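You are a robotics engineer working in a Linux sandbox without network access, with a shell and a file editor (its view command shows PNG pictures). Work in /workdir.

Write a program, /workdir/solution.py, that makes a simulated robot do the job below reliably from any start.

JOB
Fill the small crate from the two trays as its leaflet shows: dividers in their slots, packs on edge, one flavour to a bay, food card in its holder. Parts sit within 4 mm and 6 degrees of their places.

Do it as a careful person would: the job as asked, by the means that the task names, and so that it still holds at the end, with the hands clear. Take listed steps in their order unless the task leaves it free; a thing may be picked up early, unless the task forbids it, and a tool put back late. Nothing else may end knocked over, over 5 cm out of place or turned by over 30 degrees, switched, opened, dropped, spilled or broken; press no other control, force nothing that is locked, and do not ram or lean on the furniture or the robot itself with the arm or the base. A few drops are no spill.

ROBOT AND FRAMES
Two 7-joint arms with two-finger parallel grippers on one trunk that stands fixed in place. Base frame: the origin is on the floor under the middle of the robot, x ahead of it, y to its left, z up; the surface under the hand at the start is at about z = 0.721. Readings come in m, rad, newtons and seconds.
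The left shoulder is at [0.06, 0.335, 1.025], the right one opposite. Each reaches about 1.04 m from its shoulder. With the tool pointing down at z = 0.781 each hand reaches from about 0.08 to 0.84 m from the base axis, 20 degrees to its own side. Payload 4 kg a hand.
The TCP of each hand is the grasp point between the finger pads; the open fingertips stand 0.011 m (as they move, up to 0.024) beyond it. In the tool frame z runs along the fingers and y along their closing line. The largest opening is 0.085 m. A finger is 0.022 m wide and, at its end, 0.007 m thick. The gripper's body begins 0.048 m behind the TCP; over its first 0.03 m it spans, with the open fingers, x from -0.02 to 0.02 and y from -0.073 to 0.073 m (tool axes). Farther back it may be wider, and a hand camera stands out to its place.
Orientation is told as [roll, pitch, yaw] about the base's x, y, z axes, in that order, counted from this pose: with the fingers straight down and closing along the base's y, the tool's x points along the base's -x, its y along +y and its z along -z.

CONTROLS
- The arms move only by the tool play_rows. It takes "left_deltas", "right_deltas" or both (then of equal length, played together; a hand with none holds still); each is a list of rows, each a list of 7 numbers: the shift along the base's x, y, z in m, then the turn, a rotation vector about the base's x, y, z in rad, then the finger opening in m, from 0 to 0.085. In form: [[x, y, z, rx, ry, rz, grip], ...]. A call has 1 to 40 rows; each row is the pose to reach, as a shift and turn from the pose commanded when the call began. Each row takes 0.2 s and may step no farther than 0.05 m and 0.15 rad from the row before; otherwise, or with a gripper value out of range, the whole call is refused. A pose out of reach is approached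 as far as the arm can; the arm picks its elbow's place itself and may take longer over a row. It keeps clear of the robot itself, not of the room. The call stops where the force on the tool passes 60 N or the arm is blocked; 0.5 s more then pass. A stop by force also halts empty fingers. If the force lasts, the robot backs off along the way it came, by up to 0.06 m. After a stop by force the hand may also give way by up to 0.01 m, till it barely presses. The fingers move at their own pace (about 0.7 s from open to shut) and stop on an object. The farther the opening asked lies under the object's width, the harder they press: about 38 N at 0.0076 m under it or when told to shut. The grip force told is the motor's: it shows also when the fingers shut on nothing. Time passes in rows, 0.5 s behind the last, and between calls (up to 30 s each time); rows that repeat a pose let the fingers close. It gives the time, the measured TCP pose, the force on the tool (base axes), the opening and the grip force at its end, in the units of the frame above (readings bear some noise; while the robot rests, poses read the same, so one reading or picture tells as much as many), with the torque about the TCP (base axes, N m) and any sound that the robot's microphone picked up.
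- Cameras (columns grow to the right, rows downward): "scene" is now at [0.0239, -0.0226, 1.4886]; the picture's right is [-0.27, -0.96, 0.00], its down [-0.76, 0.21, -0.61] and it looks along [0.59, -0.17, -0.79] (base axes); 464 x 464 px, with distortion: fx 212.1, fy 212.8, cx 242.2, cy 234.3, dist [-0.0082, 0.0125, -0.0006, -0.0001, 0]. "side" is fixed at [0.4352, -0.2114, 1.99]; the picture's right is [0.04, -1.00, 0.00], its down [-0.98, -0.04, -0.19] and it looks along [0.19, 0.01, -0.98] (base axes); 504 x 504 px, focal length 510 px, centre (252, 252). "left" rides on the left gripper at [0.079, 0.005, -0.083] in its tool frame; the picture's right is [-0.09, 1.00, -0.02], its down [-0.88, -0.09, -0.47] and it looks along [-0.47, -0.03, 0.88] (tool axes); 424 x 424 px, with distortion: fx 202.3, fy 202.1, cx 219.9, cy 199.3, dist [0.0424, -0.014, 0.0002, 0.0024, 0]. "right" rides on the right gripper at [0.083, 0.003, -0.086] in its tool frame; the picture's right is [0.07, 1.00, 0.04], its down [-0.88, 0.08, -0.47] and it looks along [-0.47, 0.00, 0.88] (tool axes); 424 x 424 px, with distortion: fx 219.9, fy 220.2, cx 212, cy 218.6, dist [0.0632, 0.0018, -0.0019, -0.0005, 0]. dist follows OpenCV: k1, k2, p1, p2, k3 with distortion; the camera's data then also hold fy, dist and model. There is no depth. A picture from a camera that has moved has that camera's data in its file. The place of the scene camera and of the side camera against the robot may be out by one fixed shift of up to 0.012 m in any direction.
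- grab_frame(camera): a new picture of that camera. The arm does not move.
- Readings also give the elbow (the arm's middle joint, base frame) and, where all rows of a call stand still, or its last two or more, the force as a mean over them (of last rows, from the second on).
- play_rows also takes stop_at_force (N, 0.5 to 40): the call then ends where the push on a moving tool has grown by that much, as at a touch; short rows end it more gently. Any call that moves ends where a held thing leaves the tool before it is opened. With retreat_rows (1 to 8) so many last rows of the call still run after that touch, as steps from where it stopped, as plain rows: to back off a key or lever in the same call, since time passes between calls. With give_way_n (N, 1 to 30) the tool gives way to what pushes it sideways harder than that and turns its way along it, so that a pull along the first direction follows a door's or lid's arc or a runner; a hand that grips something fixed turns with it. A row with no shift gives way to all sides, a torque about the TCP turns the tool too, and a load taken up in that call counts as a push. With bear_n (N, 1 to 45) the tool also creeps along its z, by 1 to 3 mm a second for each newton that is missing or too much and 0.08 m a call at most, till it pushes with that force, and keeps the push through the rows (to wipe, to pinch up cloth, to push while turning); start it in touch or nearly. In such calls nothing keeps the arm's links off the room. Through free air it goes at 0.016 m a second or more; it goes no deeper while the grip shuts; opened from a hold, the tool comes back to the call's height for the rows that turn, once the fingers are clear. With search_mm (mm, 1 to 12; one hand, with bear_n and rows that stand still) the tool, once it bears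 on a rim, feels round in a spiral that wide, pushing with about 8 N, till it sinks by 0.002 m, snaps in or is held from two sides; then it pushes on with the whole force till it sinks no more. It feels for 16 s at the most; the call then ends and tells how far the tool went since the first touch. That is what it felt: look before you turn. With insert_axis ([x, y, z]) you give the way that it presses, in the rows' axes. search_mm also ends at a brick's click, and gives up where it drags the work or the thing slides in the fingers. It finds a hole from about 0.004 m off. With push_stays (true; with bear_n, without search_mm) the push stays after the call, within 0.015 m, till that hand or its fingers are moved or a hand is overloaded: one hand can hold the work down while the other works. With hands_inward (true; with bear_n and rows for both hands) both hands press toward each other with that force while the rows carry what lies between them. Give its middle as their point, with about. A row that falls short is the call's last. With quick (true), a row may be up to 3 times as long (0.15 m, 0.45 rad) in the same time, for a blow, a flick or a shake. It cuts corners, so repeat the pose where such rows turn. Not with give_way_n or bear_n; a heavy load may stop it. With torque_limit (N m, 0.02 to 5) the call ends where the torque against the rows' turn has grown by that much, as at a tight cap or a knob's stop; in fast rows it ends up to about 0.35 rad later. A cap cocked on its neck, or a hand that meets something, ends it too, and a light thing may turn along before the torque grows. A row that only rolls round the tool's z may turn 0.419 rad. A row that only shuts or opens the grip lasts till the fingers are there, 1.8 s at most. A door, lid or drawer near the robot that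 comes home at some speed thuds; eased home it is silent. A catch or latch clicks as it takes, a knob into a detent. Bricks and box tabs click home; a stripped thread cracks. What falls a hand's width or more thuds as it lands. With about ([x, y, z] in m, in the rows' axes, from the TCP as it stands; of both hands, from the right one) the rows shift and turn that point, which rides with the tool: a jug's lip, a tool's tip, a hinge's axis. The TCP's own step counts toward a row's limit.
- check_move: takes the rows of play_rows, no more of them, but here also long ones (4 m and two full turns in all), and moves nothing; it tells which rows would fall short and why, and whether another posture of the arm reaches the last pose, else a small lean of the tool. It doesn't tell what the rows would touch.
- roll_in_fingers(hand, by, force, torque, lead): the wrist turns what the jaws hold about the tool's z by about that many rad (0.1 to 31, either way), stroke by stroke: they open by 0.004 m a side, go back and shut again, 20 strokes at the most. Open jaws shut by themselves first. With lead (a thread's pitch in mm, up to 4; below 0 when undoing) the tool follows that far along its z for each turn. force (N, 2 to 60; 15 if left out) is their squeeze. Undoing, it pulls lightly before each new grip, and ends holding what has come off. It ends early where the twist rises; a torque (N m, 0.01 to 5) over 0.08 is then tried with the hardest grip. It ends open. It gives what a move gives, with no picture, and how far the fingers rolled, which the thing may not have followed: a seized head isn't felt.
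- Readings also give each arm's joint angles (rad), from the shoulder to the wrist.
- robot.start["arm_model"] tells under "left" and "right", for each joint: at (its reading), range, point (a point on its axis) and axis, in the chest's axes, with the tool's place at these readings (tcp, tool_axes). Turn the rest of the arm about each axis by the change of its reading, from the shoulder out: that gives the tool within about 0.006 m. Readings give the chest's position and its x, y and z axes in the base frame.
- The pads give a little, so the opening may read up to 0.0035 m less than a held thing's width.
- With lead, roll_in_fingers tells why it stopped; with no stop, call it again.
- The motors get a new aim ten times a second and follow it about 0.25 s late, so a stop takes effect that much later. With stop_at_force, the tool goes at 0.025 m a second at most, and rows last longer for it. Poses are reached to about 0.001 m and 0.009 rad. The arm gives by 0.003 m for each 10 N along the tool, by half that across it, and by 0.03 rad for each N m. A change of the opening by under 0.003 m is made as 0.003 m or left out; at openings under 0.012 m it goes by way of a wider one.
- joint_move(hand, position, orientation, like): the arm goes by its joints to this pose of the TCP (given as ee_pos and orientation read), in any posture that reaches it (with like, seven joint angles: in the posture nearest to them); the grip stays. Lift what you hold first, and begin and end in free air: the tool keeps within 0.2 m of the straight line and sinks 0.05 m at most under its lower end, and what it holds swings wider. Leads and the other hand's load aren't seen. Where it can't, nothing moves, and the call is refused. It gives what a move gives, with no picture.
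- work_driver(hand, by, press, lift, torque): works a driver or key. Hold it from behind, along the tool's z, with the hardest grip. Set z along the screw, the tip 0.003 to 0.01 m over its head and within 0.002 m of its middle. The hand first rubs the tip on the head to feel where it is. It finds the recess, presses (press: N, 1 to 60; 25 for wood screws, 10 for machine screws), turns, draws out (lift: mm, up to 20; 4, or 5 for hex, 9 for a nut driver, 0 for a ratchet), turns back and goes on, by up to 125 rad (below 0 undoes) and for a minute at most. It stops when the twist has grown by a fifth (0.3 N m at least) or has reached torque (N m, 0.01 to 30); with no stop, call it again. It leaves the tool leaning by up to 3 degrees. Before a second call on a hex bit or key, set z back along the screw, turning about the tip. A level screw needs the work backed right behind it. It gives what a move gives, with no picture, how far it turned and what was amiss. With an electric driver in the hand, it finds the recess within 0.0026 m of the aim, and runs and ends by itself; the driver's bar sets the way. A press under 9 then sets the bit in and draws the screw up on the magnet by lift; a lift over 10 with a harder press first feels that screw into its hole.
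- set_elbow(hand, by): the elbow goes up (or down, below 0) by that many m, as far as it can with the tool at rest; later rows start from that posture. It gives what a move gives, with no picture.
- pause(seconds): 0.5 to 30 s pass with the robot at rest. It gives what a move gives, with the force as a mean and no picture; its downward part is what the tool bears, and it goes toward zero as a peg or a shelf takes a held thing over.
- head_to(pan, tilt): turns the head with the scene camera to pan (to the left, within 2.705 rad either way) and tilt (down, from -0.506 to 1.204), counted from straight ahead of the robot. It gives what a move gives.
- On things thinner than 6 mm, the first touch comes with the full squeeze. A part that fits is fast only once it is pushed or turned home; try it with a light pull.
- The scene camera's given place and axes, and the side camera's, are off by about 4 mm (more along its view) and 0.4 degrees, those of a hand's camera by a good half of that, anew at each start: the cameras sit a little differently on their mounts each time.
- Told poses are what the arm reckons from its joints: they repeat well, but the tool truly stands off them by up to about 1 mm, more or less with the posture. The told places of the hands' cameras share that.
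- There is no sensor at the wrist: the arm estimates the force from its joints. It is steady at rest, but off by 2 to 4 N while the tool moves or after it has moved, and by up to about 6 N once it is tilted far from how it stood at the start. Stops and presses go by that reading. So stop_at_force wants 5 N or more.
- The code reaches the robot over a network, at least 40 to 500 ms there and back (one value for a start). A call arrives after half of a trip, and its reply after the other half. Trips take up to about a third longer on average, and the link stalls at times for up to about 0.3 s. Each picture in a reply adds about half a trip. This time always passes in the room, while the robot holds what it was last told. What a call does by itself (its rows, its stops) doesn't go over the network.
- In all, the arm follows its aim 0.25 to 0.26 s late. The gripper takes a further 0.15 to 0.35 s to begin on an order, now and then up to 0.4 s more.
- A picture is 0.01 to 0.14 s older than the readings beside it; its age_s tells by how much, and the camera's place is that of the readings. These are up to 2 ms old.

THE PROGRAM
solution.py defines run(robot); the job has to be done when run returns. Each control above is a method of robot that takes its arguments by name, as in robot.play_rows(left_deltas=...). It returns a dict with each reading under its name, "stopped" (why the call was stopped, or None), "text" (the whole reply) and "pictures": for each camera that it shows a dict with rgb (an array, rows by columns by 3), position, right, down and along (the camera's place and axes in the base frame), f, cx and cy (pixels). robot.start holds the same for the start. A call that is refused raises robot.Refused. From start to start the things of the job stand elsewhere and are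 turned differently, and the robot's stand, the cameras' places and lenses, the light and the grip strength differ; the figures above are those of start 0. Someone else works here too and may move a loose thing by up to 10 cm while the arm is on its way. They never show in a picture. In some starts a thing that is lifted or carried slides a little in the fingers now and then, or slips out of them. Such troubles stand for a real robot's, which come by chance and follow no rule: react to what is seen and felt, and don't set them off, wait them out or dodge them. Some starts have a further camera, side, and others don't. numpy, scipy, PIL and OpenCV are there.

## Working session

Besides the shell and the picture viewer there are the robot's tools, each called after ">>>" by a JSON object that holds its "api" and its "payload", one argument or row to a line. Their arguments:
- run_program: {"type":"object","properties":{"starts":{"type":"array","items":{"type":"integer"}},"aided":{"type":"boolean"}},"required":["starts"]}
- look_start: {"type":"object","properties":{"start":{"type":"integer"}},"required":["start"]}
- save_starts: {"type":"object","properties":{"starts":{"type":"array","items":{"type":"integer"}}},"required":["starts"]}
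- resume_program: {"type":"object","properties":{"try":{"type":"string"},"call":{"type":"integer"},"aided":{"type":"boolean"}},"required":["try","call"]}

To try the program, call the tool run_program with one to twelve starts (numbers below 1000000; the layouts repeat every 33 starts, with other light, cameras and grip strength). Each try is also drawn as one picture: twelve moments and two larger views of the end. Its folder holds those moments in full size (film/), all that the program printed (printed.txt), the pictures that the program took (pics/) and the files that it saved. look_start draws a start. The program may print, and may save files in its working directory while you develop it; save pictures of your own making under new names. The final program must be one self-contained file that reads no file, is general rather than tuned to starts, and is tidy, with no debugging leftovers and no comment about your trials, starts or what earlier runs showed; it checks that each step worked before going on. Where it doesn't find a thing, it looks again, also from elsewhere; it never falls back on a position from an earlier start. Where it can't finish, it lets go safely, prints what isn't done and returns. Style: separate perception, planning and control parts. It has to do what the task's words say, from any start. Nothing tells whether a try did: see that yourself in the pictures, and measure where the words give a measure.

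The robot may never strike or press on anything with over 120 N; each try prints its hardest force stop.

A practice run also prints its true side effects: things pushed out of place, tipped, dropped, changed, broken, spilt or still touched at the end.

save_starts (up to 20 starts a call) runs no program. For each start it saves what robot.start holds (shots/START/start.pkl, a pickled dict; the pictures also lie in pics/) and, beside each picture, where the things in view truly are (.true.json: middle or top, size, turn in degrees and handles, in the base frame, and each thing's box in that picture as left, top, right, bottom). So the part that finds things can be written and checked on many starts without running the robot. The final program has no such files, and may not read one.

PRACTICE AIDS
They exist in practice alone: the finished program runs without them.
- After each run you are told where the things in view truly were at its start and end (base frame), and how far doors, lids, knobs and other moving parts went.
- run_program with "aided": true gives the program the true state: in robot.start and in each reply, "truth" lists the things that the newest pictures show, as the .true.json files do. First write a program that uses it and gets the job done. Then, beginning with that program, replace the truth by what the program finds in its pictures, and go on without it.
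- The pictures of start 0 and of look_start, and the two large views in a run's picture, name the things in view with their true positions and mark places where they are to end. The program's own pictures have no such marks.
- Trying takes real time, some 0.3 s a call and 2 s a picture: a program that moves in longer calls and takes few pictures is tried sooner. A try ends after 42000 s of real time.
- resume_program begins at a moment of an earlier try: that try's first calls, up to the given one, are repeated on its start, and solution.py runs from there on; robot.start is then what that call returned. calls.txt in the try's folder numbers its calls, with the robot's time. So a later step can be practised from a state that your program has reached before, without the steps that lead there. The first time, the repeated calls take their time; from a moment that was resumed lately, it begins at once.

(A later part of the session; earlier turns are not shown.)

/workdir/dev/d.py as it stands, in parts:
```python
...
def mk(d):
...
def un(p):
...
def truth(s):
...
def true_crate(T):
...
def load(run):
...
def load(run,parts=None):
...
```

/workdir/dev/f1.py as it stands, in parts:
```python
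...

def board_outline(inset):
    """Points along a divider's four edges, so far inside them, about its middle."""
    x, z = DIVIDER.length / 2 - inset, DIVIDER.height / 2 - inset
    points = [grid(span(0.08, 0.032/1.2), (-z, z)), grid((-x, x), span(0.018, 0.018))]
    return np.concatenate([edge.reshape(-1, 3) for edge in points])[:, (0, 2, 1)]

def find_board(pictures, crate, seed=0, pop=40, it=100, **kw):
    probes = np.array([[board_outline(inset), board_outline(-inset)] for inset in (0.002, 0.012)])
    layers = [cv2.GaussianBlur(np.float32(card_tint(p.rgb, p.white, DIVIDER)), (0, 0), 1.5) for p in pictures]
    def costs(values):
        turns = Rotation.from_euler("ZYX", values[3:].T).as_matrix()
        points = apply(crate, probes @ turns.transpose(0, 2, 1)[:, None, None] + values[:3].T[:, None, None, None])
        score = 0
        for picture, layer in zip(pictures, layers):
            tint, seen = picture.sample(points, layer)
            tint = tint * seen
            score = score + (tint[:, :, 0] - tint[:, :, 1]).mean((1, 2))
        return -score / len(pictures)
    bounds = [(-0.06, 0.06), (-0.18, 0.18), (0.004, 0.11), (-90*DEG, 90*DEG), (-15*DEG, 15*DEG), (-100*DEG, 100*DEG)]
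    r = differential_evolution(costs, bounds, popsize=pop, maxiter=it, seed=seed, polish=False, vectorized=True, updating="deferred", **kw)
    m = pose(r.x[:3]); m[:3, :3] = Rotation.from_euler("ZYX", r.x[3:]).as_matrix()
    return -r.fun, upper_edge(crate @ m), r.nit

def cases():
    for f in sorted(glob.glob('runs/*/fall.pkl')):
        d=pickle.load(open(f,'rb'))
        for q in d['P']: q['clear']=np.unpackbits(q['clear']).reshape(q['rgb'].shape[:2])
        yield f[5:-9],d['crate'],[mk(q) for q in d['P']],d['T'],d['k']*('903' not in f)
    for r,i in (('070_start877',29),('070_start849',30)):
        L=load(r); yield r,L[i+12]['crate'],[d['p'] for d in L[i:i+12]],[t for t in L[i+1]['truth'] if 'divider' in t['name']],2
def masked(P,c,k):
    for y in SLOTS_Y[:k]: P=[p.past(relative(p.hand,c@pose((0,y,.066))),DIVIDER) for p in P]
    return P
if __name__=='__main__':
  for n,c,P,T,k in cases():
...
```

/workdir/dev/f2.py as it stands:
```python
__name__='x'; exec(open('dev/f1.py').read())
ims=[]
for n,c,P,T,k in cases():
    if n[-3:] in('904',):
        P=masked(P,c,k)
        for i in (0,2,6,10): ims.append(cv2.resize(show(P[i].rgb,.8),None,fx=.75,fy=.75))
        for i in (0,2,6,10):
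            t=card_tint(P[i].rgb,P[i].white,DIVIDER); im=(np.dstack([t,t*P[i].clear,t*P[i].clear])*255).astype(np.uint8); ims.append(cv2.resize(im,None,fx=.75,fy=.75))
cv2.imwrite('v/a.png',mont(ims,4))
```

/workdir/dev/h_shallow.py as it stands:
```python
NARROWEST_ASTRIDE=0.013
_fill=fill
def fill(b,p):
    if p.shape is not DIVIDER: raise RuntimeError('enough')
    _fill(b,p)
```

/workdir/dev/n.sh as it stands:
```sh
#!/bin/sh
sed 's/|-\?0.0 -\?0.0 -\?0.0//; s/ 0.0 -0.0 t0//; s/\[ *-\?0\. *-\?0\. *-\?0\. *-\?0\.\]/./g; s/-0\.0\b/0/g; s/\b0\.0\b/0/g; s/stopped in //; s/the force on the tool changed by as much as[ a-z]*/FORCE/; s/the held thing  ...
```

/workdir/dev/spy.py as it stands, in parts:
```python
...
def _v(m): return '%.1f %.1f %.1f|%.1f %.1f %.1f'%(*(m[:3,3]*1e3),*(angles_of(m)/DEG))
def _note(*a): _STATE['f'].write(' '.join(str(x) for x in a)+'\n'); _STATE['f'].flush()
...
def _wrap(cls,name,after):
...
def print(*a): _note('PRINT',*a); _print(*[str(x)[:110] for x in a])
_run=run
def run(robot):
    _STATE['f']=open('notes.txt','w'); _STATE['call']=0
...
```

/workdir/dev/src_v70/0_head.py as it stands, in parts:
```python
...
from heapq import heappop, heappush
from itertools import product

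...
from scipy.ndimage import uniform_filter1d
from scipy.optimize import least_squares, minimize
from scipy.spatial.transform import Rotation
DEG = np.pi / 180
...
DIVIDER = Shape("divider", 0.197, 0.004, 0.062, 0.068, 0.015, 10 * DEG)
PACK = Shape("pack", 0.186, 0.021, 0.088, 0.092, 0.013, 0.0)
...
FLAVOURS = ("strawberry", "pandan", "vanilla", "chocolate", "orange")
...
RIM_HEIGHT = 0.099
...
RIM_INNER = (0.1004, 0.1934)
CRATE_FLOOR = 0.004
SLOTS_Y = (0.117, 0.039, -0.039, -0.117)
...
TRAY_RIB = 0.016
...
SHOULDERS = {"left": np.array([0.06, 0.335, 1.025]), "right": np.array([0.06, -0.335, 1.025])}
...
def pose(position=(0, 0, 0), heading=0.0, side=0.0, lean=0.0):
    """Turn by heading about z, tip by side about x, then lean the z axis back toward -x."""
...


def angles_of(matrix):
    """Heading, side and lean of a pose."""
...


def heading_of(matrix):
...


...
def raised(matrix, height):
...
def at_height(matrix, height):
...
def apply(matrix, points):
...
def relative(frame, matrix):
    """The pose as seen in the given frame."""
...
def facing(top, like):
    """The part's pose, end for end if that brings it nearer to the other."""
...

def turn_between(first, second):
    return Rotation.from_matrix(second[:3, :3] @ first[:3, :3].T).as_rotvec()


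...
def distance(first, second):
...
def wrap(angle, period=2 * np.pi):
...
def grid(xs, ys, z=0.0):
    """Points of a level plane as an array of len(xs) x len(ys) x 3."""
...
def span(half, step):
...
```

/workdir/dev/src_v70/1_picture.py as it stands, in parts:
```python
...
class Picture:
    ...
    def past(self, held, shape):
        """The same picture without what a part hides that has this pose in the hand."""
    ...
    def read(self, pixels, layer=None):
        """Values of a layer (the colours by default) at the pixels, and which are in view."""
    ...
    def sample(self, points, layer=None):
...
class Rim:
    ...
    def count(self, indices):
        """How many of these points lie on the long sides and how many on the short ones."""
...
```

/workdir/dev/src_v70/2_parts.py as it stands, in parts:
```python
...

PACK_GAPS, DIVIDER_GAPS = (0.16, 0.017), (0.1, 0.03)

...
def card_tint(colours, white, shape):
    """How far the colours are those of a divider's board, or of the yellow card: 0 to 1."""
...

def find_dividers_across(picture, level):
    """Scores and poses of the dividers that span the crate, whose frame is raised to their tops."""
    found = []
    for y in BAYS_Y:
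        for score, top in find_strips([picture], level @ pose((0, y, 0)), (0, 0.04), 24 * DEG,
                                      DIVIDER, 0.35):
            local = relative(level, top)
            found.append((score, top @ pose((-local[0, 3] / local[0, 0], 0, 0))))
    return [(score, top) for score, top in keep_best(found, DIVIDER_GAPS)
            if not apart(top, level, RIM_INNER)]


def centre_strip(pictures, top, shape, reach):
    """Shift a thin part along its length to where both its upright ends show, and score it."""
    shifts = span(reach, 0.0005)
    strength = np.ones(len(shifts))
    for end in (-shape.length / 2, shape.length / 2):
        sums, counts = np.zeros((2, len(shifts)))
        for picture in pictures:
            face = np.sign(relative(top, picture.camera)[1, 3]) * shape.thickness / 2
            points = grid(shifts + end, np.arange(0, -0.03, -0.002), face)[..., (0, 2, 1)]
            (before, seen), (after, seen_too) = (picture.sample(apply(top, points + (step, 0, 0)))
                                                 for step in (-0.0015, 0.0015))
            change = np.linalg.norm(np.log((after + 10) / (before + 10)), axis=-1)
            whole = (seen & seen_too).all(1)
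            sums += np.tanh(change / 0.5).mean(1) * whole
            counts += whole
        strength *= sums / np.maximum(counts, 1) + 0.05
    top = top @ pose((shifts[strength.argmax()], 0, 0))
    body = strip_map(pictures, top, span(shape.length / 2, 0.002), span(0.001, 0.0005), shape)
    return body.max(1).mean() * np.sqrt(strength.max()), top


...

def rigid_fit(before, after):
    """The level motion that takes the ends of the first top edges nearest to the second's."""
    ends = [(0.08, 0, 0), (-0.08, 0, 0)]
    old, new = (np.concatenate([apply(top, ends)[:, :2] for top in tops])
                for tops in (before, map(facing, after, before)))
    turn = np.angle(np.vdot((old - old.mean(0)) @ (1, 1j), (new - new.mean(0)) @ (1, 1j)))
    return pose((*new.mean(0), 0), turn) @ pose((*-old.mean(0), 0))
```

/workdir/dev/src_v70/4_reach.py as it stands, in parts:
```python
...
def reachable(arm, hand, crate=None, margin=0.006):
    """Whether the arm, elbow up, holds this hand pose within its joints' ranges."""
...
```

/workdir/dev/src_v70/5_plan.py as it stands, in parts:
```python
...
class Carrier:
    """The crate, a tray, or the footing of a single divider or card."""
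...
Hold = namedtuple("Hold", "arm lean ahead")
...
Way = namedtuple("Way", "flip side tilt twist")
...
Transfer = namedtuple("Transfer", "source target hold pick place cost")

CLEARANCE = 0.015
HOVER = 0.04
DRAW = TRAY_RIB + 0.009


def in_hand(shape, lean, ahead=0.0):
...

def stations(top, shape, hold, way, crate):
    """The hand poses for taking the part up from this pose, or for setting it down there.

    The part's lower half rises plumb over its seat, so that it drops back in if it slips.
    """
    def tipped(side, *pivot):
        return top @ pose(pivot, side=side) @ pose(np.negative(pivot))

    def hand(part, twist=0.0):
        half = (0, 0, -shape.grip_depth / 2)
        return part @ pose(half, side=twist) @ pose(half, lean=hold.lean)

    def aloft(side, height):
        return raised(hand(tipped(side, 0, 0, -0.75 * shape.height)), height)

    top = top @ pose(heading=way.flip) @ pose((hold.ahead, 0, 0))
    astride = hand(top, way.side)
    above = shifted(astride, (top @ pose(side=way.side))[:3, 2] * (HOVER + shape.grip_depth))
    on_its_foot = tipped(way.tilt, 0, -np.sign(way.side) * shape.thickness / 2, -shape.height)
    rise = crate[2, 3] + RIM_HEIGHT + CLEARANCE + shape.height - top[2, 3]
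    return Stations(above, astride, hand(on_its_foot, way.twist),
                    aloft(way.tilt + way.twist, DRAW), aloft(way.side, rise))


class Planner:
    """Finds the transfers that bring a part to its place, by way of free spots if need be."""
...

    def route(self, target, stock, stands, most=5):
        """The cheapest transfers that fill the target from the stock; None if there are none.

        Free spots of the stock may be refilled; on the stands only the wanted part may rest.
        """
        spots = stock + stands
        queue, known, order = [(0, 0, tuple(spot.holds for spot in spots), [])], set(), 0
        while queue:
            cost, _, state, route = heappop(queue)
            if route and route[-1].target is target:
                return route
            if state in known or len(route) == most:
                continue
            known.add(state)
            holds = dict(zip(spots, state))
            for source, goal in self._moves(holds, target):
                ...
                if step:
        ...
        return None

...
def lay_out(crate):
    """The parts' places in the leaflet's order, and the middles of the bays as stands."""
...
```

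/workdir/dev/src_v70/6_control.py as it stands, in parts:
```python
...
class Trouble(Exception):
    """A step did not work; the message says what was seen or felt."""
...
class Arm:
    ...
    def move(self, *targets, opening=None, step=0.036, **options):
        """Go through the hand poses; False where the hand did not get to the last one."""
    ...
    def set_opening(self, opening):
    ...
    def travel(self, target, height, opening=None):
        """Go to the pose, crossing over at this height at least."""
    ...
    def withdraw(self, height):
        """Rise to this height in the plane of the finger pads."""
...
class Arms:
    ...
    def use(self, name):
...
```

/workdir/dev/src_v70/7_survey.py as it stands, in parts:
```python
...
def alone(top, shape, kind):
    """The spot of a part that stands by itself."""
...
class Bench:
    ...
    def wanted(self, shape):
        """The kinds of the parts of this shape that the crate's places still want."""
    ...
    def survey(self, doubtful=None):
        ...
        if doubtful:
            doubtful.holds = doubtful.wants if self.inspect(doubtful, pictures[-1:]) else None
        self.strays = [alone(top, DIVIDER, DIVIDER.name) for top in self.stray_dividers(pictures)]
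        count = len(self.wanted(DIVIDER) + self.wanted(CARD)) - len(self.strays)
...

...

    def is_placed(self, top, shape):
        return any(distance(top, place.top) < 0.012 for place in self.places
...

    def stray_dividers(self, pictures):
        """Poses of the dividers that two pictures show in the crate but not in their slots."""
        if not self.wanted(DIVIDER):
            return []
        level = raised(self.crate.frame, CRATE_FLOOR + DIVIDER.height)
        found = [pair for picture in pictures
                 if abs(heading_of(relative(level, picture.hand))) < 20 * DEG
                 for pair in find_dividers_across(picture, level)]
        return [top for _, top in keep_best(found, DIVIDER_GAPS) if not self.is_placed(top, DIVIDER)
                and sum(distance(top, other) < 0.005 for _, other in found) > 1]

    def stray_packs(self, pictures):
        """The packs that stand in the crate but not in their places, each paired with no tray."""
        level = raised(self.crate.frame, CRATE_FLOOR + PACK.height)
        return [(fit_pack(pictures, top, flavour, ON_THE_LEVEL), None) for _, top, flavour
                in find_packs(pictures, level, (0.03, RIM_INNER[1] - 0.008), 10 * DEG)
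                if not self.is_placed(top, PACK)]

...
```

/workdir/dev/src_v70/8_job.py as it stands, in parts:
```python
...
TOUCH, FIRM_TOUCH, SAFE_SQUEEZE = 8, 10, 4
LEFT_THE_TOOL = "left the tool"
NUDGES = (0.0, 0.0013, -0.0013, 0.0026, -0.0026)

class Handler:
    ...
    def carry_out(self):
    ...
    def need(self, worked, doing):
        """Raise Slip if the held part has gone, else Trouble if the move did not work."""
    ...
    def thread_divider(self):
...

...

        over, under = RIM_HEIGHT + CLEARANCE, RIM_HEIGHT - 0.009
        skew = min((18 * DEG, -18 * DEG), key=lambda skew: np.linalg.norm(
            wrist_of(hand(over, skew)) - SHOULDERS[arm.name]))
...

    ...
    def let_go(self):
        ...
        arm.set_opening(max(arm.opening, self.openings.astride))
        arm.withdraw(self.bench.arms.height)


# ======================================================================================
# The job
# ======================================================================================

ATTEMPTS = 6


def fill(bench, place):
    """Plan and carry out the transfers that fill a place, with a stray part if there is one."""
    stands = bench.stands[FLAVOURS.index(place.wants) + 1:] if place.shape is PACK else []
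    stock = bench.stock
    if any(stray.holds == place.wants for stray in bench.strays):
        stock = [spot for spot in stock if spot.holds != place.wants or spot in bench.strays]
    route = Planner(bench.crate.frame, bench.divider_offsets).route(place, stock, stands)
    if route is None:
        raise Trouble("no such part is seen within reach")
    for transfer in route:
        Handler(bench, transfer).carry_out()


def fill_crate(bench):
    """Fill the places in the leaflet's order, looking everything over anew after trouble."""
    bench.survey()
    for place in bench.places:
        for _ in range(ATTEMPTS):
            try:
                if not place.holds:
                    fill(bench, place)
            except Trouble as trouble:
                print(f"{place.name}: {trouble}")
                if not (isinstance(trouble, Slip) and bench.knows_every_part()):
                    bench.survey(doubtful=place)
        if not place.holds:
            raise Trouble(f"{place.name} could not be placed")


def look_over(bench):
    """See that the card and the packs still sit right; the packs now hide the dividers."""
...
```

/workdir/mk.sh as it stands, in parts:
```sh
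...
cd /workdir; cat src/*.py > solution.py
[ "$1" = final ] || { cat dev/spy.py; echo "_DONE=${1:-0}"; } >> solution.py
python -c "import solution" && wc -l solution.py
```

View /workdir/v/a.png

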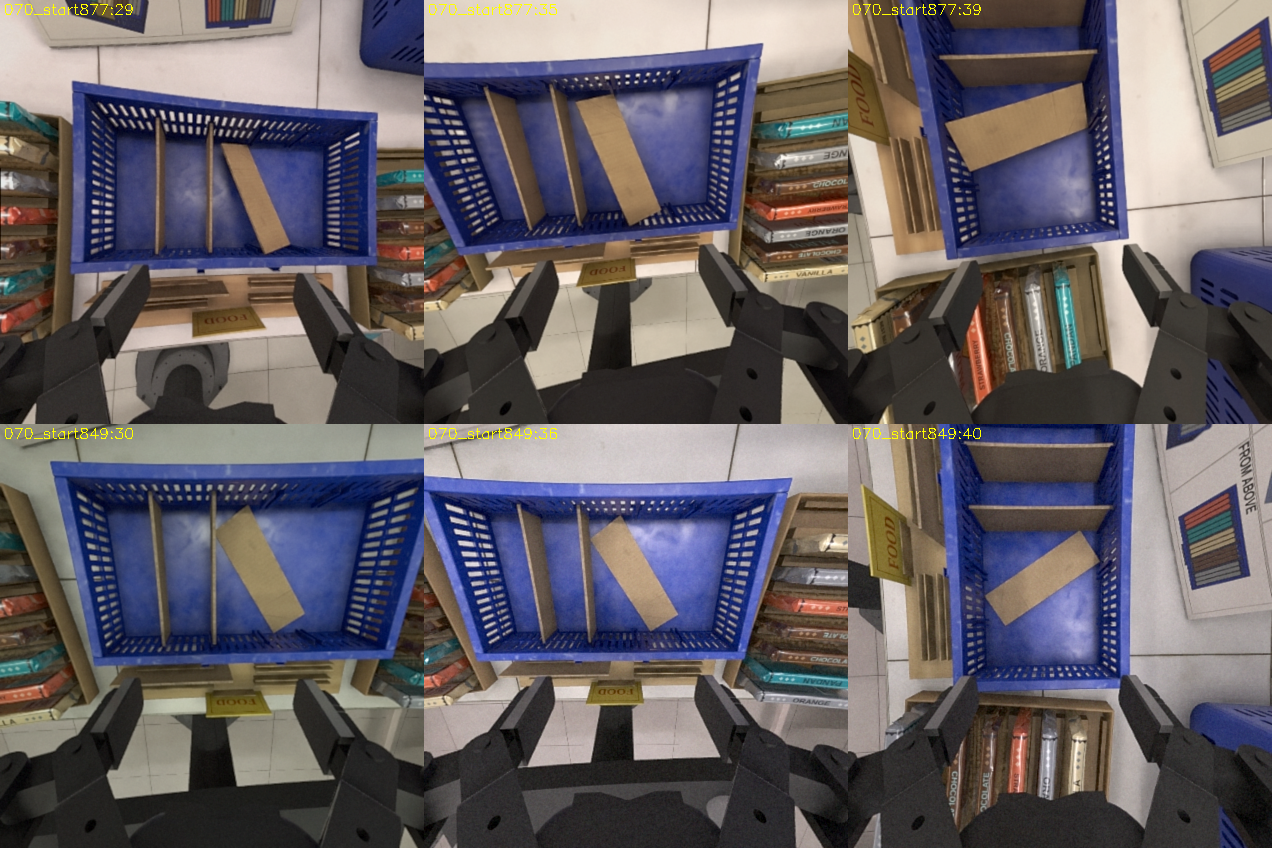

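```bash
cd /workdir && sed -i "s/if __name__=='__main__':/if sys.argv[0].endswith('f1.py'):/" dev/f1.py && sed -i "s/__name__='x'; //" dev/f2.py && rm v/a.png && python dev/f2.py 2>&1 | tail -3
```

```text
(no output)
```

View /workdir/v/a.png

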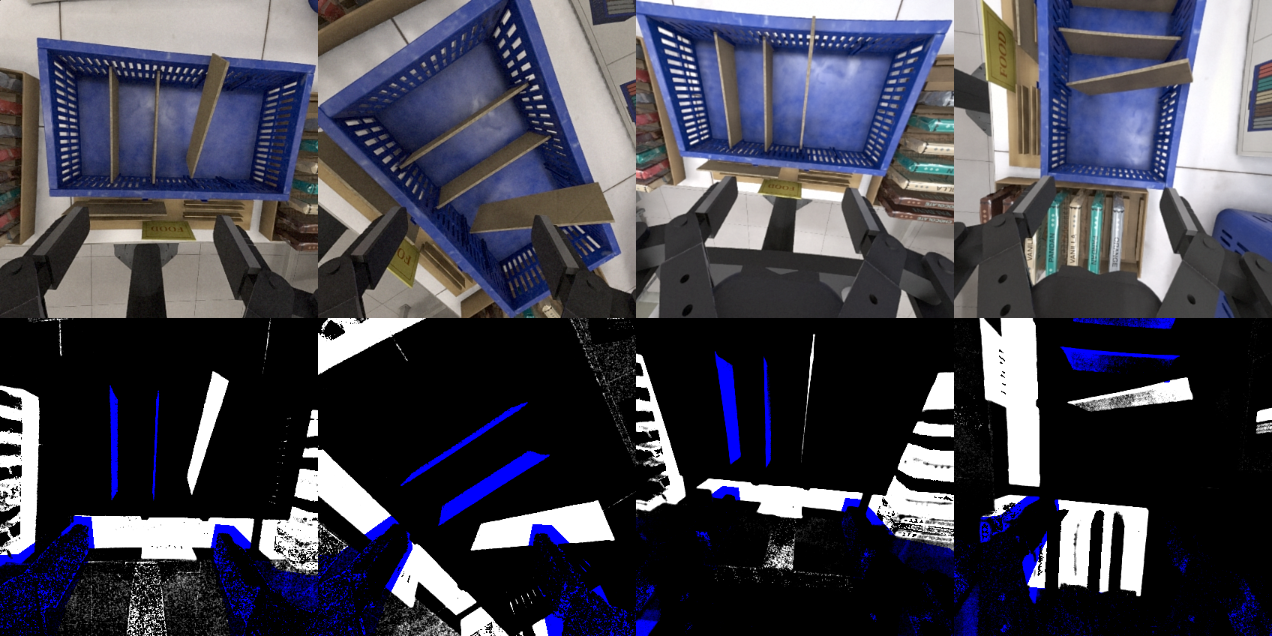

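```bash
cd /workdir && sed -i "s/(-15\*DEG, 15\*DEG)/(-40*DEG, 40*DEG)/" dev/f1.py && cat > dev/f3.py <<'E'
exec(open('dev/f1.py').read())
C=[(n,c,[un(p) for p in masked(P,c,k)],T) for n,c,P,T,k in cases()]
for f in sorted(glob.glob('runs/*/log00.pkl')):
    r=f[5:-10]
    if not 48<=int(r[:3])<70 or 'divider' not in open(f'runs/{r}/printed.txt').read() and r[:3]!='049': continue
    L=load(r); i=0
    while i<len(L)-13:
        if L[i]['width']>.08 and (i==0 or L[i-1]['width']<.08):
            j=next((j for j in range(i,i+13) if not np.allclose(L[j]['crate'],L[i]['crate'])),None)
            if j and j-i>8:
                c=L[j]['crate']; T=list({tuple(t['centre']):t for d in L[i:j] for t in d['truth'] or [] if 'divider' in t['name']}.values())
                P=[d['p'] for d in L[i:j]]; loc=[(apply(np.linalg.inv(c),t['centre']),t) for t in T]; stray=[]; np_=0
                for p,t in loc:
                    if p[0]<-.12: continue
                    y=min(SLOTS_Y,key=lambda y:abs(y-p[1]))
                    if abs(y-p[1])<.003 and p[2]<.038 and abs(wrap(t['yaw']-heading_of(c)/DEG,180))<2.5: P=[q.past(relative(q.hand,c@pose((0,y,.066))),DIVIDER) for q in P]; np_+=1
                    else: stray.append(t)
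                if T and np_<4: C.append((r+':%d'%i,c,[un(p) for p in P],stray))
        i+=1
pickle.dump(C,open('v/boards.pkl','wb')); print(len(C),sum(bool(c[3]) for c in C))
E
python dev/f3.py; cat > dev/f4.py <<'E'
exec(open('dev/f1.py').read())
neg=[]
for n,c,P,T in pickle.load(open('v/boards.pkl','rb')):
    P=[mk(p) for p in P]; out=[]
    for seed in range(4 if T and '903' not in n else 1):
        t0=time.process_time(); s,tp,nit=find_board(P,c,seed,**eval(sys.argv[1])); m=tp@pose((0,0,-.031)); dt=time.process_time()-t0
        if not T or '903' in n: neg.append(s); continue
        t=min(T,key=lambda t:np.linalg.norm(t['centre']-m[:3,3]))
        out.append('%.2f d%.0f y%.0f t%.0f'%(s,np.linalg.norm(t['centre']-m[:3,3])*1e3,abs(wrap(np.arctan2(m[1,0],m[0,0])/DEG-t['yaw'],180)),np.arccos(m[2,2])/DEG))
    if out: print(n[9:],t['tilt'],' | '.join(out),nit,'%.0fs'%dt)
print(np.sort(neg)[-6:])
E
python dev/f4.py "dict(pop=40,it=250,strategy='rand1bin',recombination=.9,mutation=(.3,.8))"
```

```text
51 14
900 64 0.67 d2 y0 t64 | 0.67 d2 y0 t64 | 0.67 d2 y0 t65 | 0.67 d2 y0 t64 77 1s
901 90 0.67 d1 y0 t90 | 0.67 d1 y0 t88 | 0.67 d1 y0 t90 | 0.67 d1 y0 t89 90 1s
902 90 0.59 d3 y0 t86 | 0.59 d2 y0 t89 | 0.59 d3 y0 t89 | 0.59 d2 y0 t88 91 1s
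904 32 0.50 d1 y0 t31 | 0.50 d2 y0 t31 | 0.50 d2 y0 t31 | 0.50 d2 y0 t32 91 1s
905 62 0.62 d1 y0 t60 | 0.62 d2 y0 t59 | 0.62 d1 y0 t60 | 0.61 d3 y0 t61 67 1s
907 0 0.38 d3 y0 t2 | 0.38 d3 y0 t2 | 0.38 d3 y0 t1 | 0.38 d4 y0 t1 111 1s
908 90 0.68 d2 y0 t86 | 0.68 d2 y0 t84 | 0.68 d2 y1 t86 | 0.68 d3 y1 t86 89 1s
909 5 0.30 d4 y0 t4 | 0.30 d3 y0 t5 | 0.30 d3 y0 t5 | 0.30 d3 y0 t4 99 1s
910 0 0.46 d3 y0 t1 | 0.46 d2 y0 t2 | 0.46 d2 y0 t2 | 0.46 d2 y0 t2 99 1s
877 117 0.73 d1 y0 t64 | 0.73 d1 y0 t64 | 0.73 d1 y0 t64 | 0.73 d1 y0 t65 69 1s
849 90 0.70 d2 y0 t86 | 0.70 d1 y0 t86 | 0.70 d1 y0 t85 | 0.70 d1 y0 t86 94 1s
222:33 13 0.46 d1 y0 t14 | 0.46 d1 y0 t14 | 0.46 d2 y0 t15 | 0.46 d2 y0 t14 83 1s
412:29 0 0.21 d7 y0 t1 | 0.21 d7 y1 t1 | 0.21 d7 y0 t0 | 0.21 d7 y1 t1 120 2s
[0.08 0.09 0.09 0.09 0.33 0.34]
```

```bash
cd /workdir && python - <<'E'
s=open('dev/f1.py').read()
s=s.replace("""            tint = tint * seen
            score = score + (tint[:, :, 0] - tint[:, :, 1]).mean((1, 2))""","""            score = score + ((tint[:, :, 0] - tint[:, :, 1]) * seen[:, :, 0]).mean((1, 2))""").replace("(0.002, 0.012)","(0.002, 0.005, 0.012)")
open('dev/f1.py','w').write(s)
s=open('dev/f4.py').read()
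s=s.replace("neg.append(s); continue","neg.append(s); s>.15 and print('NEG',n,round(s,2),relative(c,m)[:3,3]*1e3,angles_of(relative(c,m))/DEG); continue").replace("range(4 if","range(3 if").replace("nit,'%.0fs'%dt","(m[:3,3]-t['centre'])*1e3")
open('dev/f4.py','w').write(s)
E
python dev/f4.py "dict(pop=40,it=250,strategy='rand1bin',recombination=.9,mutation=(.3,.8),tol=.002)"
```

```text
900 64 0.69 d2 y1 t64 | 0.69 d2 y1 t65 | 0.69 d2 y1 t64 [-0.98  1.32 -0.29]
901 90 0.71 d1 y0 t90 | 0.71 d1 y0 t89 | 0.71 d1 y0 t89 [ 0.5   0.72 -0.04]
902 90 0.62 d2 y0 t88 | 0.62 d2 y0 t86 | 0.62 d2 y0 t87 [ 0.25 -0.71 -1.95]
904 32 0.52 d1 y0 t31 | 0.52 d1 y0 t31 | 0.52 d1 y0 t31 [-0.8   0.99  0.43]
905 62 0.64 d1 y0 t62 | 0.64 d1 y0 t61 | 0.64 d1 y0 t60 [ 0.88  0.43 -0.5 ]
907 0 0.37 d3 y0 t1 | 0.37 d2 y0 t1 | 0.37 d3 y0 t2 [-0.66  0.8   2.45]
908 90 0.72 d2 y0 t87 | 0.72 d2 y0 t88 | 0.72 d2 y0 t88 [ 0.62 -0.11 -2.35]
909 5 0.30 d4 y0 t5 | 0.30 d4 y0 t5 | 0.30 d4 y0 t5 [ 0.77 -0.68  3.64]
910 0 0.47 d2 y0 t2 | 0.47 d2 y0 t2 | 0.47 d2 y0 t2 [0.23 0.03 1.89]
877 117 0.76 d1 y0 t65 | 0.76 d1 y0 t65 | 0.76 d1 y0 t64 [0.05 1.18 0.05]
849 90 0.73 d1 y0 t88 | 0.73 d1 y0 t88 | 0.73 d2 y0 t89 [ 0.55 -0.23 -1.4 ]
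222:33 13 0.48 d1 y0 t14 | 0.48 d1 y0 t14 | 0.48 d1 y0 t14 [ 0.12 -0.28  1.13]
412:29 0 0.21 d3 y0 t2 | 0.21 d3 y0 t1 | 0.21 d3 y0 t1 [0.24 0.23 2.86]
NEG 051_start600:268 0.26 [ 4.55 15.03 68.49] [  1.5  -49.61  -1.16]
NEG 051_start600:328 0.25 [ 4.09 15.25 68.72] [  1.92 -49.53  -1.27]
[0.08 0.08 0.09 0.09 0.25 0.26]
```

```bash
cd /workdir && python dev/vv.py 3 0.9 051_start600:268,270,275 && grep -c . runs/051_start600/printed.txt && head -8 runs/051_start600/printed.txt | cut -c1-120
```

```text
9
divider 4: the divider does not go down into its seat
divider 4: no such part is seen within reach
divider 4: no such part is seen within reach
divider 4: no such part is seen within reach
pandan pack 1: the pack is not to be seen where it stood
chocolate pack 2: the pack is not to be seen where it stood
food card: reaching down: stopped in row 12 (left hand): the force on the tool changed by as much as was asked
food card: no such part is seen within reach
```

View /workdir/v/a.png

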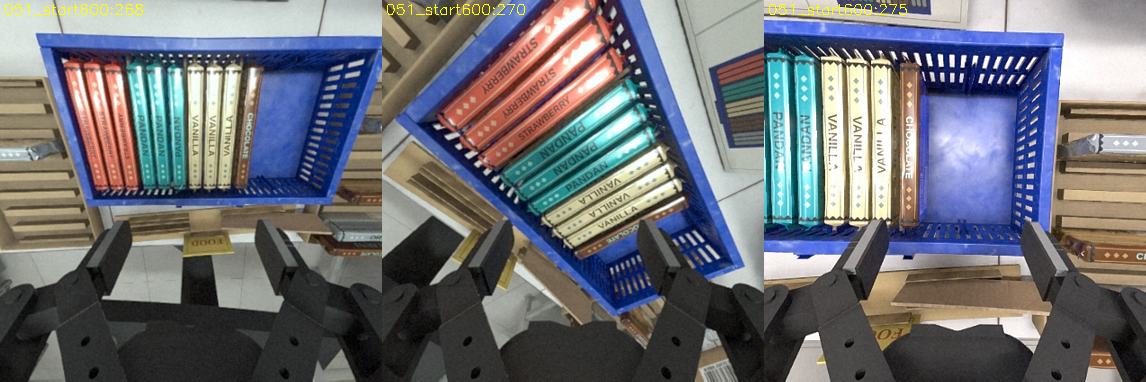

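```bash
cd /workdir && diff -rq src dev/src_v70; cat dev/ed.py; cat > dev/e8.py <<'E'
def sub(f,a,b):
    s=open('src/'+f).read(); assert s.count(a)==1,(f,a,s.count(a)); open('src/'+f,'w').write(s.replace(a,b))
def btw(f,a,z,b):
    s=open('src/'+f).read(); i=s.index(a); j=s.index(z,i); open('src/'+f,'w').write(s[:i]+b+s[j:])

sub('0_head.py','import least_squares, minimize','import differential_evolution, least_squares, minimize')
sub('0_head.py','''def turn_between(first''','''def right_way_up(top, shape):
    """The same part's pose, counted from its upper edge and with x away from the robot."""
    upright = top if top[2, 2] >= 0 else top @ pose((0, 0, -shape.height), side=np.pi)
    return facing(upright, np.eye(4))


def turn_between(first''')
sub('2_parts.py','PACK_GAPS, DIVIDER_GAPS = (0.16, 0.017), (0.1, 0.03)','PACK_GAPS = (0.16, 0.017)')
btw('2_parts.py','def find_dividers_across','def centre_strip','')
sub('2_parts.py','def rigid_fit(','''def board_outline(inset):
    """Points round a divider's middle, so far inside its four edges."""
    x, z = DIVIDER.length / 2 - inset, DIVIDER.height / 2 - inset
    edges = grid(span(0.081, 0.027), (-z, z)), grid((-x, x), span(0.018, 0.018))
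    return np.concatenate([points.reshape(-1, 3) for points in edges])[:, (0, 2, 1)]


def find_board(pictures, crate):
    """The score and the pose of a divider that stands or lies any way round in the crate."""
    probes = np.array([[board_outline(sign * inset) for inset in (0.002, 0.005, 0.012)]
                       for sign in (1, -1)]).reshape(2, 1, -1, 3)
    layers = [cv2.GaussianBlur(np.float32(card_tint(p.rgb, p.white, DIVIDER)), (0, 0), 1.5)
              for p in pictures]

    def costs(guesses):
        turns = Rotation.from_euler("ZYX", guesses[3:].T).inv().as_matrix()
        points = apply(crate, probes @ turns + guesses[:3].T[:, None])
        samples = (picture.sample(points, layer) for picture, layer in zip(pictures, layers))
        return np.mean([(tint[1] - tint[0]) * seen[0] for tint, seen in samples], (0, 2))

    bounds = [(-0.06, 0.06), (-0.18, 0.18), (CRATE_FLOOR, RIM_HEIGHT + 0.01),
              *((-most * DEG, most * DEG) for most in (90, 40, 100))]
    best = differential_evolution(costs, bounds, strategy="rand1bin", maxiter=250, popsize=40,
                                  tol=0.002, mutation=(0.3, 0.8), recombination=0.9, seed=0,
                                  polish=False, updating="deferred", vectorized=True)
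    *middle, heading, pitch, side = best.x
    frame = crate @ pose(middle, heading, lean=-pitch) @ pose(side=side)
    return -best.fun, right_way_up(frame @ pose((0, 0, DIVIDER.height / 2)), DIVIDER)


def rigid_fit(''')

btw('7_survey.py','    def stray_dividers','    def stray_packs','''    def stray_dividers(self, pictures):
        """The spot of a divider that is in the crate but not in its slot, if there is one."""
        if not self.wanted(DIVIDER):
            return []
        for place in self.places:
            if place.holds:
                pictures = [p.past(relative(p.hand, place.top), place.shape) for p in pictures]
        score, top = find_board(pictures, self.crate.frame)
        return [alone(top, DIVIDER, DIVIDER.name)] if score > 0.14 else []

''')
sub('7_survey.py','[alone(top, DIVIDER, DIVIDER.name) for top in self.stray_dividers(pictures)]','self.stray_dividers(pictures)')
btw('7_survey.py','    def is_placed','    def stray_dividers','')
sub('7_survey.py','''        level = raised(self.crate.frame, CRATE_FLOOR + PACK.height)
''','''        level = raised(self.crate.frame, CRATE_FLOOR + PACK.height)
        placed = [place.top for place in self.places if place.holds in FLAVOURS]
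''')
sub('7_survey.py','if not self.is_placed(top, PACK)]','if all(distance(top, other) > 0.012 for other in placed)]')

sub('5_plan.py','''
CLEARANCE = 0.015''','''# The arm that picks a fallen divider up by its edges, its poses, and the other arm's transfer.
Rescue = namedtuple("Rescue", "arm gripping holding_out transfer")

CLEARANCE = 0.015''')
sub('5_plan.py','DRAW = TRAY_RIB + 0.009\n','DRAW = TRAY_RIB + 0.009\nHANDS_APART = 0.05\n')
sub('5_plan.py','def stations(top','''def room_in_crate(hand, walls):
    """How far the open gripper (crate's frame) keeps off the long walls and those at these y."""
    x, y, _ = apply(hand, grid((-0.013, 0.013), (-0.072, 0.072), 0.065)).T
    return min(RIM_INNER[0] - abs(x).max(),
               *(max(y.min() - wall, wall - y.max()) for wall in walls))


def stations(top''')
sub('5_plan.py','''    def route(self''','''    def _hand_over(self, helper, gripping, face, transfer):
        """The rescue that holds the face out aslant, as far over the crate as both arms reach."""
        slant = -np.sign(SHOULDERS[helper][1]) * 45 * DEG
        for x in np.linspace(0, -0.2, 5):
            motion = self.crate @ pose((x, 0, RIM_HEIGHT + 0.06), side=slant) @ np.linalg.inv(face)
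            at = stations(right_way_up(motion @ transfer.source.top, DIVIDER), DIVIDER,
                          transfer.hold, transfer.pick, self.crate)
            if (reachable(helper, motion @ gripping, self.crate)
                    and all(reachable(transfer.hold.arm, hand, self.crate, 0.015) for hand in at)):
                return Rescue(helper, gripping, motion @ gripping, transfer)
        return None

    def rescue(self, fallen, target):
        """The roomiest and least leaning way to hand a fallen divider over; None if there is none."""
        face = fallen.top @ pose((0, 0, -DIVIDER.height / 2),
                                 side=-np.sign(fallen.top[2, 1]) * np.pi / 2)
        slant = angles_of(face)[1]
        walls = [RIM_INNER[1], -RIM_INNER[1], *(y for y in SLOTS_Y if y > target.local[1, 3])]
        options = []
        for (helper, arm), along, lean, next_lean in product(
                permutations(SHOULDERS), np.linspace(-0.04, 0.02, 7), self.LEANS,
                self.LEANS[self.LEANS >= DIVIDER.least_lean]):
            hand = (face @ pose((along, 0, 0), side=-slant / 2)
                    @ pose((0, 0, -0.014 - abs(slant) * DIVIDER.height / 4), lean=lean))
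            hold = Hold(arm, next_lean, along + HANDS_APART)
            place = self.way(target, hold, self.UPRIGHT)
            if place and all(reachable(helper, raised(hand, rise), self.crate) for rise in (0, 0.15)):
                crowding = max(0.008 - room_in_crate(relative(self.crate, hand), walls), 0)
                cost = 100 * crowding + 10 * abs(along) + 3 * lean + next_lean
                options.append((helper, hand, face,
                                Transfer(fallen, target, hold, Way(0, 0, 0, 0), place[1], cost)))
        options.sort(key=lambda option: option[-1].cost)
        return next(filter(None, starmap(self._hand_over, options)), None)

    def route(self''')
sub('0_head.py','from itertools import product','from itertools import permutations, product, starmap')

sub('8_job.py','NUDGES = ','SKEW = 18 * DEG\nNUDGES = ')
sub('8_job.py','min((18 * DEG, -18 * DEG), key','min((SKEW, -SKEW), key')
sub('8_job.py','''        arm.withdraw(self.bench.arms.height)

''','''        arm.withdraw(self.bench.arms.height)


class Rescuer(Handler):
    """Transfers a fallen divider, which the other hand picks up by its edges and holds out."""

    ASTRIDE_EDGES = DIVIDER.height + 0.012

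    def __init__(self, bench, rescue):
        super().__init__(bench, rescue.transfer)
        self.rescue, self.helper = rescue, bench.arms.use(rescue.arm)

    def helper_holds(self):
        return self.helper.squeeze > SAFE_SQUEEZE and self.helper.width > 0.8 * DIVIDER.height

    def lower_helper(self, opening=None):
        """Go down to where the divider lay, and off the floor by what shutting fingers need."""
        helper, down, height = self.helper, self.rescue.gripping, self.bench.arms.height
        if (helper.travel(at_height(down, height), height, opening)
                and not helper.move(down, step=0.004, stop_at_force=TOUCH)):
            helper.move(raised(helper.hand, 0.0035))

    def take(self):
        helper, source = self.helper, self.transfer.source
        self.lower_helper(self.ASTRIDE_EDGES)
        held = relative(helper.hand, source.top)
        helper.set_opening(DIVIDER.height * abs(held[1, 2]) - 0.004)
        way_out = at_height(helper.aim, self.bench.arms.height), self.rescue.holding_out
        if not (self.helper_holds() and helper.move(*way_out, step=0.012) and self.helper_holds()):
            raise Trouble("the fallen divider did not come up in the fingers")
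        source.carrier.frame = right_way_up(helper.hand @ held, DIVIDER)
        return super().take()

    def grip(self):
        """Take the divider over; from now on trouble leaves it standing askew by its slot."""
        super().grip()
        self.origin = self.stations(self.transfer.target.top @ pose(heading=SKEW),
                                    self.transfer.place)
        self.helper.set_opening(self.ASTRIDE_EDGES)
        self.helper.withdraw(self.helper.aim[2, 3] + HOVER)
        self.bench.arms.use(self.arm.name)

    def let_go(self):
        super().let_go()
        if self.helper_holds():
            self.arm.withdraw(self.transfer.source.top[2, 3] + HOVER)
            self.bench.arms.use(self.helper.name)
            self.lower_helper()
        self.helper.set_opening(self.ASTRIDE_EDGES)
        self.helper.withdraw(self.bench.arms.height)

''')
btw('8_job.py','def fill(bench','def fill_crate','''def fill(bench, place):
    """Plan and carry out the transfers that fill a place, with a stray part if there is one."""
    planner = Planner(bench.crate.frame, bench.divider_offsets)
    strays = [stray for stray in bench.strays if stray.holds == place.wants]
    if strays and abs(strays[0].top[2, 1]) > np.sin(FALLEN):
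        rescue = planner.rescue(strays[0], place)
        handler, steps = Rescuer, rescue and [rescue]
    else:
        stands = bench.stands[FLAVOURS.index(place.wants) + 1:] if place.shape is PACK else []
        stock = [spot for spot in bench.stock
                 if not strays or spot in strays or spot.holds != place.wants]
        handler, steps = Handler, planner.route(place, stock, stands)
    if not steps:
        raise Trouble("no such part is seen within reach")
    for step in steps:
        handler(bench, step).carry_out()


''')
sub('8_job.py','ATTEMPTS = 6\n','ATTEMPTS = 6\nFALLEN = 35 * DEG\n')
E
python dev/e8.py && ./mk.sh 0 && python dev/lint.py; grep -n "is_placed\|DIVIDER_GAPS" src/*; cat dev/lint.py | head -20
```

```text
def sub(f,a,b):
    s=open(f).read(); assert s.count(a)==1,(f,a,s.count(a)); open(f,'w').write(s.replace(a,b))
def between(f,a,b,new):
    s=open(f).read(); i=s.index(a); j=s.index(b,i+1) if b else len(s); open(f,'w').write(s[:i]+new+s[j:])
1865 solution.py
once: ['run']
src/5_plan.py 168         """The roomiest and least leaning way to hand a fallen divider over; None if there is none."""
src/5_plan.py 181             if place and all(reachable(helper, raised(hand, rise), self.crate) for rise in (0, 0.15)):
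import ast,re,glob
s=''.join(open(f).read() for f in sorted(glob.glob('src/*.py'))); t=ast.parse(s)
names=set()
for n in ast.walk(t):
    if isinstance(n,(ast.FunctionDef,ast.ClassDef)): names.add(n.name)
    elif isinstance(n,(ast.Import,ast.ImportFrom)): names|={(a.asname or a.name) for a in n.names}
    elif isinstance(n,ast.Name) and isinstance(n.ctx,ast.Store): names.add(n.id)
    elif isinstance(n,ast.Attribute) and isinstance(n.ctx,ast.Store): names.add(n.attr)
    elif isinstance(n,ast.arg): names.add(n.arg)
print('once:',[n for n in names if len(re.findall(r'\b%s\b'%n,s))<2])
for f in sorted(glob.glob('src/*.py')):
    for i,l in enumerate(open(f),1):
        if len(l.rstrip('\n'))>100: print(f,i,l.rstrip())
```

```bash
cd /workdir && python - <<'E'
exec(open('dev/ed.py').read())
sub('src/5_plan.py','"""The roomiest and least leaning way to hand a fallen divider over; None if there is none."""','"""The roomiest and least leaning way to hand a fallen divider over, if there is any."""')
sub('src/5_plan.py','raised(hand, rise), self.crate) for rise in (0, 0.15)):','raised(hand, z), self.crate) for z in (0, 0.15)):')
sub('src/8_job.py','''        super().grip()
        self.origin = self.stations(self.transfer.target.top @ pose(heading=SKEW),
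                                    self.transfer.place)
''','''        super().grip()
        self.transfer.source.holds = None
        self.origin = self.stations(self.transfer.target.top @ pose(heading=SKEW),
                                    self.transfer.place)
''')
sub('dev/spy.py','_run=run\n','''_fill=fill
def fill(b,p):
    if b.places.index(p)>=_STOP: raise b.robot.Refused('practice ends')
    _fill(b,p)
def _resc(s,r,b,q): _note('RESCUE',q.arm,_v(relative(b.crate.frame,q.gripping)),'out',_v(relative(b.crate.frame,q.holding_out)),'cost %.2f'%q.transfer.cost)
_wrap(Rescuer,'__init__',_resc)
_wrap(Rescuer,'helper_holds',lambda s,r:_note('  helper',r,'w %.1f f %.0f'%(s.helper.width*1e3,s.helper.squeeze),_v(relative(s.bench.crate.frame,s.helper.hand))))
_run=run
''')
sub('mk.sh','echo "_DONE=${1:-0}";','echo "_DONE=${1:-0}; _STOP=${2:-99}";')
E
cat > dev/f5.py <<'E'
exec(open('dev/d.py').read())
for n,c,P,T in pickle.load(open('v/boards.pkl','rb')):
    if not T or '903' in n: continue
    t0=time.process_time(); s,tp=find_board([mk(p) for p in P],c); m=tp@pose((0,0,-.031)); t=min(T,key=lambda t:np.linalg.norm(t['centre']-m[:3,3]))
    x=''
    if abs(tp[2,1])>np.sin(FALLEN):
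        places,_=lay_out(Carrier(c)); pl=min(places[:4],key=lambda p:distance(p.top,m))
        r=Planner(c,dict(left=0,right=0)).rescue(alone(tp,DIVIDER,'divider'),pl)
        x=r and (r.arm,angles_of(relative(c,r.gripping))/DEG,relative(c,r.holding_out)[:3,3],angles_of(relative(c,r.holding_out))/DEG,round(r.transfer.hold.lean/DEG),round(r.transfer.hold.ahead*1e3),round(float(r.transfer.cost),2))
    print(n[9:],'%.2f d%.0f'%(s,np.linalg.norm(t['centre']-m[:3,3])*1e3),'%.0fs'%(time.process_time()-t0),*(x or [x]))
E
python dev/f5.py; python dev/lint.py; ./mk.sh 2 3
```

```text
900 0.69 d2 2s right [28.89 12.68 -0.34] [-0.    0.01  0.14] [-0.   32.32 -0.  ] 15 50 0.26
901 0.71 d1 2s left [-32.9   -0.41   5.31] [-0.02 -0.01  0.15] [ -0.   -44.59   5.  ] 20 30 0.81
902 0.62 d2 2s right [38.46  1.77  0.93] [-0.01  0.01  0.15] [ 0.   43.24  0.  ] 15 40 0.36
904 0.52 d1 2s 
905 0.64 d1 1s right [ 28.28 -14.28   0.64] [-0.06  0.02  0.15] [ 0.   59.28  0.  ] 40 40 0.8
907 0.37 d3 2s 
908 0.72 d2 2s left [-32.57   1.15  -0.02] [-0.   -0.01  0.15] [ -0.   -46.15   0.  ] 25 50 0.44
909 0.30 d4 2s 
910 0.47 d2 2s 
877 0.76 d1 1s None
849 0.73 d2 2s right [33.71  1.68  0.51] [-0.    0.01  0.15] [-0.   43.32 -0.  ] 25 50 0.44
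222:33 0.48 d1 2s 
412:29 0.21 d3 2s 
once: ['run']
1873 solution.py
```

```bash
cd /workdir && sed -i 's/np.linspace(-0.04, 0.02, 7)/np.linspace(-0.06, 0.02, 9)/' src/5_plan.py && python dev/f5.py | grep 877; cat > dev/r2.py <<'E'
exec(open('dev/d.py').read())
n=0;bad=[];C=[]
for s in range(33):
    c=true_crate(truth(s)); P=Planner(c,dict(left=0,right=0)); places,_=lay_out(Carrier(c))
    for k,pl in enumerate(places[:4]):
        skew=33 if pl.top[1,3]<0 else -33
        tp=c@pose((0,SLOTS_Y[k],.006),skew*DEG,88*DEG)@pose((0,0,.031))
        r=P.rescue(alone(tp,DIVIDER,'divider'),pl)
        if r is None: bad.append((s,k))
        else: C.append((r.transfer.cost,angles_of(r.gripping)[2]/DEG,r.transfer.hold.lean/DEG,r.transfer.hold.ahead*1e3))
print(bad,np.percentile(C,[5,50,80,95,100],axis=0))
E
python dev/r2.py; ./mk.sh 2 3
```

```text
877 0.76 d1 1s right [15.51 13.12 -9.22] [-0.16  0.01  0.14] [-0.   32.29  5.  ] 45 -10 1.65
[(0, 2), (0, 3), (19, 3), (21, 3), (23, 3)] [[ 0.17 -0.   10.    3.  ]
 [ 0.52  0.   25.   50.  ]
 [ 0.89  0.   39.   50.  ]
 [ 1.38  5.   45.   60.  ]
 [ 4.48 15.   45.   60.  ]]
1873 solution.py
```

>>> {"api": "resume_program", "payload": {
  "try": "071_start900",
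  "call": 85,
  "aided": true
}}

```text
start 900: the program ran to its end; ended at 400 s after 72 calls; force stops 0; side effects: none; picture: runs/073_start900/film.png
truly, at the start (base frame, m): small blue crate middle [0.678, -0.008, 0.773], turned -86.0 degrees; card divider middle [0.515, 0.089, 0.76], turned -86.0 degrees; card divider middle [0.529, -0.126, 0.76], turned 94.0 degrees; card divider middle [0.486, 0.087, 0.76], turned -86.0 degrees; card divider middle [0.5, -0.128, 0.76], turned 94.0 degrees; food card middle [0.464, -0.022, 0.764], turned -86.0 degrees; vanilla tray pack middle [0.457, 0.323, 0.771], turned -86.0 degrees; strawberry tray pack middle [0.497, 0.326, 0.771], turned -86.0 degrees; pandan tray pack middle [0.537, 0.328, 0.771], turned -86.0 degrees; chocolate tray pack middle [0.577, 0.331, 0.771], turned -86.0 degrees; strawberry tray pack middle [0.617, 0.333, 0.771], turned -86.0 degrees; orange tray pack middle [0.657, 0.336, 0.771], turned -86.0 degrees; vanilla tray pack middle [0.739, -0.339, 0.771], turned -83.0 degrees; pandan tray pack middle [0.659, -0.349, 0.771], turned -83.0 degrees; chocolate tray pack middle [0.697, 0.338, 0.771], turned -87.0 degrees; pandan tray pack middle [0.54, -0.362, 0.771], turned -85.0 degrees
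truly, at the end (base frame, m): small blue crate middle [0.676, -0.006, 0.773], turned -86.0 degrees; card divider middle [0.515, 0.089, 0.76], turned -86.0 degrees; card divider middle [0.683, -0.046, 0.758], turned 4.0 degrees; card divider middle [0.672, 0.11, 0.758], turned -176.0 degrees; card divider middle [0.678, 0.032, 0.758], turned 4.0 degrees; food card middle [0.464, -0.022, 0.764], turned -86.0 degrees; vanilla tray pack middle [0.457, 0.323, 0.771], turned -86.0 degrees; strawberry tray pack middle [0.497, 0.326, 0.771], turned -86.0 degrees; pandan tray pack middle [0.537, 0.328, 0.771], turned -86.0 degrees; chocolate tray pack middle [0.577, 0.331, 0.771], turned -86.0 degrees; strawberry tray pack middle [0.617, 0.333, 0.771], turned -86.0 degrees; orange tray pack middle [0.657, 0.336, 0.771], turned -86.0 degrees; vanilla tray pack middle [0.739, -0.339, 0.771], turned -83.0 degrees; pandan tray pack middle [0.659, -0.349, 0.771], turned -83.0 degrees; chocolate tray pack middle [0.697, 0.338, 0.771], turned -87.0 degrees; pandan tray pack middle [0.54, -0.362, 0.771], turned -85.0 degrees
Stopped: practice ends
Not in place: divider 4, strawberry pack 1, strawberry pack 2, strawberry pack 3, pandan pack 1, pandan pack 2
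```

```bash
cd /workdir && cat > dev/last.sh <<'E'
#!/bin/sh
cd /workdir; for d in $(ls -d runs/* | tail -${1:-1}); do echo $d; grep -v '^    \|^joints\|^end\|^calib\|^survey\|crate #\|Not in place\|practice ends' $d/notes.txt | dev/n.sh | head -${2:-24}; done
E
chmod +x dev/last.sh; dev/last.sh
```

```text
runs/073_start900
T call 49 t 326.9 divider left lean 15 ahead 50 . . [-14. -11.] > [ -0. -39.]
RESCUE right -2.3 -31.0 1.8|29.4 12.8 0.5 out 0 11.2 141.3|0 32.2 0 cost 0.26
 helper True w 62.1 f 21 0 -34.1 5.6|29.0 12.3 0.4
 helper True w 62.1 f 20 0 11.0 141.8|-0.1 32.1 0.2
 locate #22 -0.2 4.5 0|2.4 0 0
 held #23 -2.2 0 0 w 4.1 f 18 TRUE card -1.3 0.1 -2.5|0.2 0.1 -0.1 t0
 locate #24 divider 3 0 -0.5 0 TRUE card 1.5 -0.4 0.4|0.3
```

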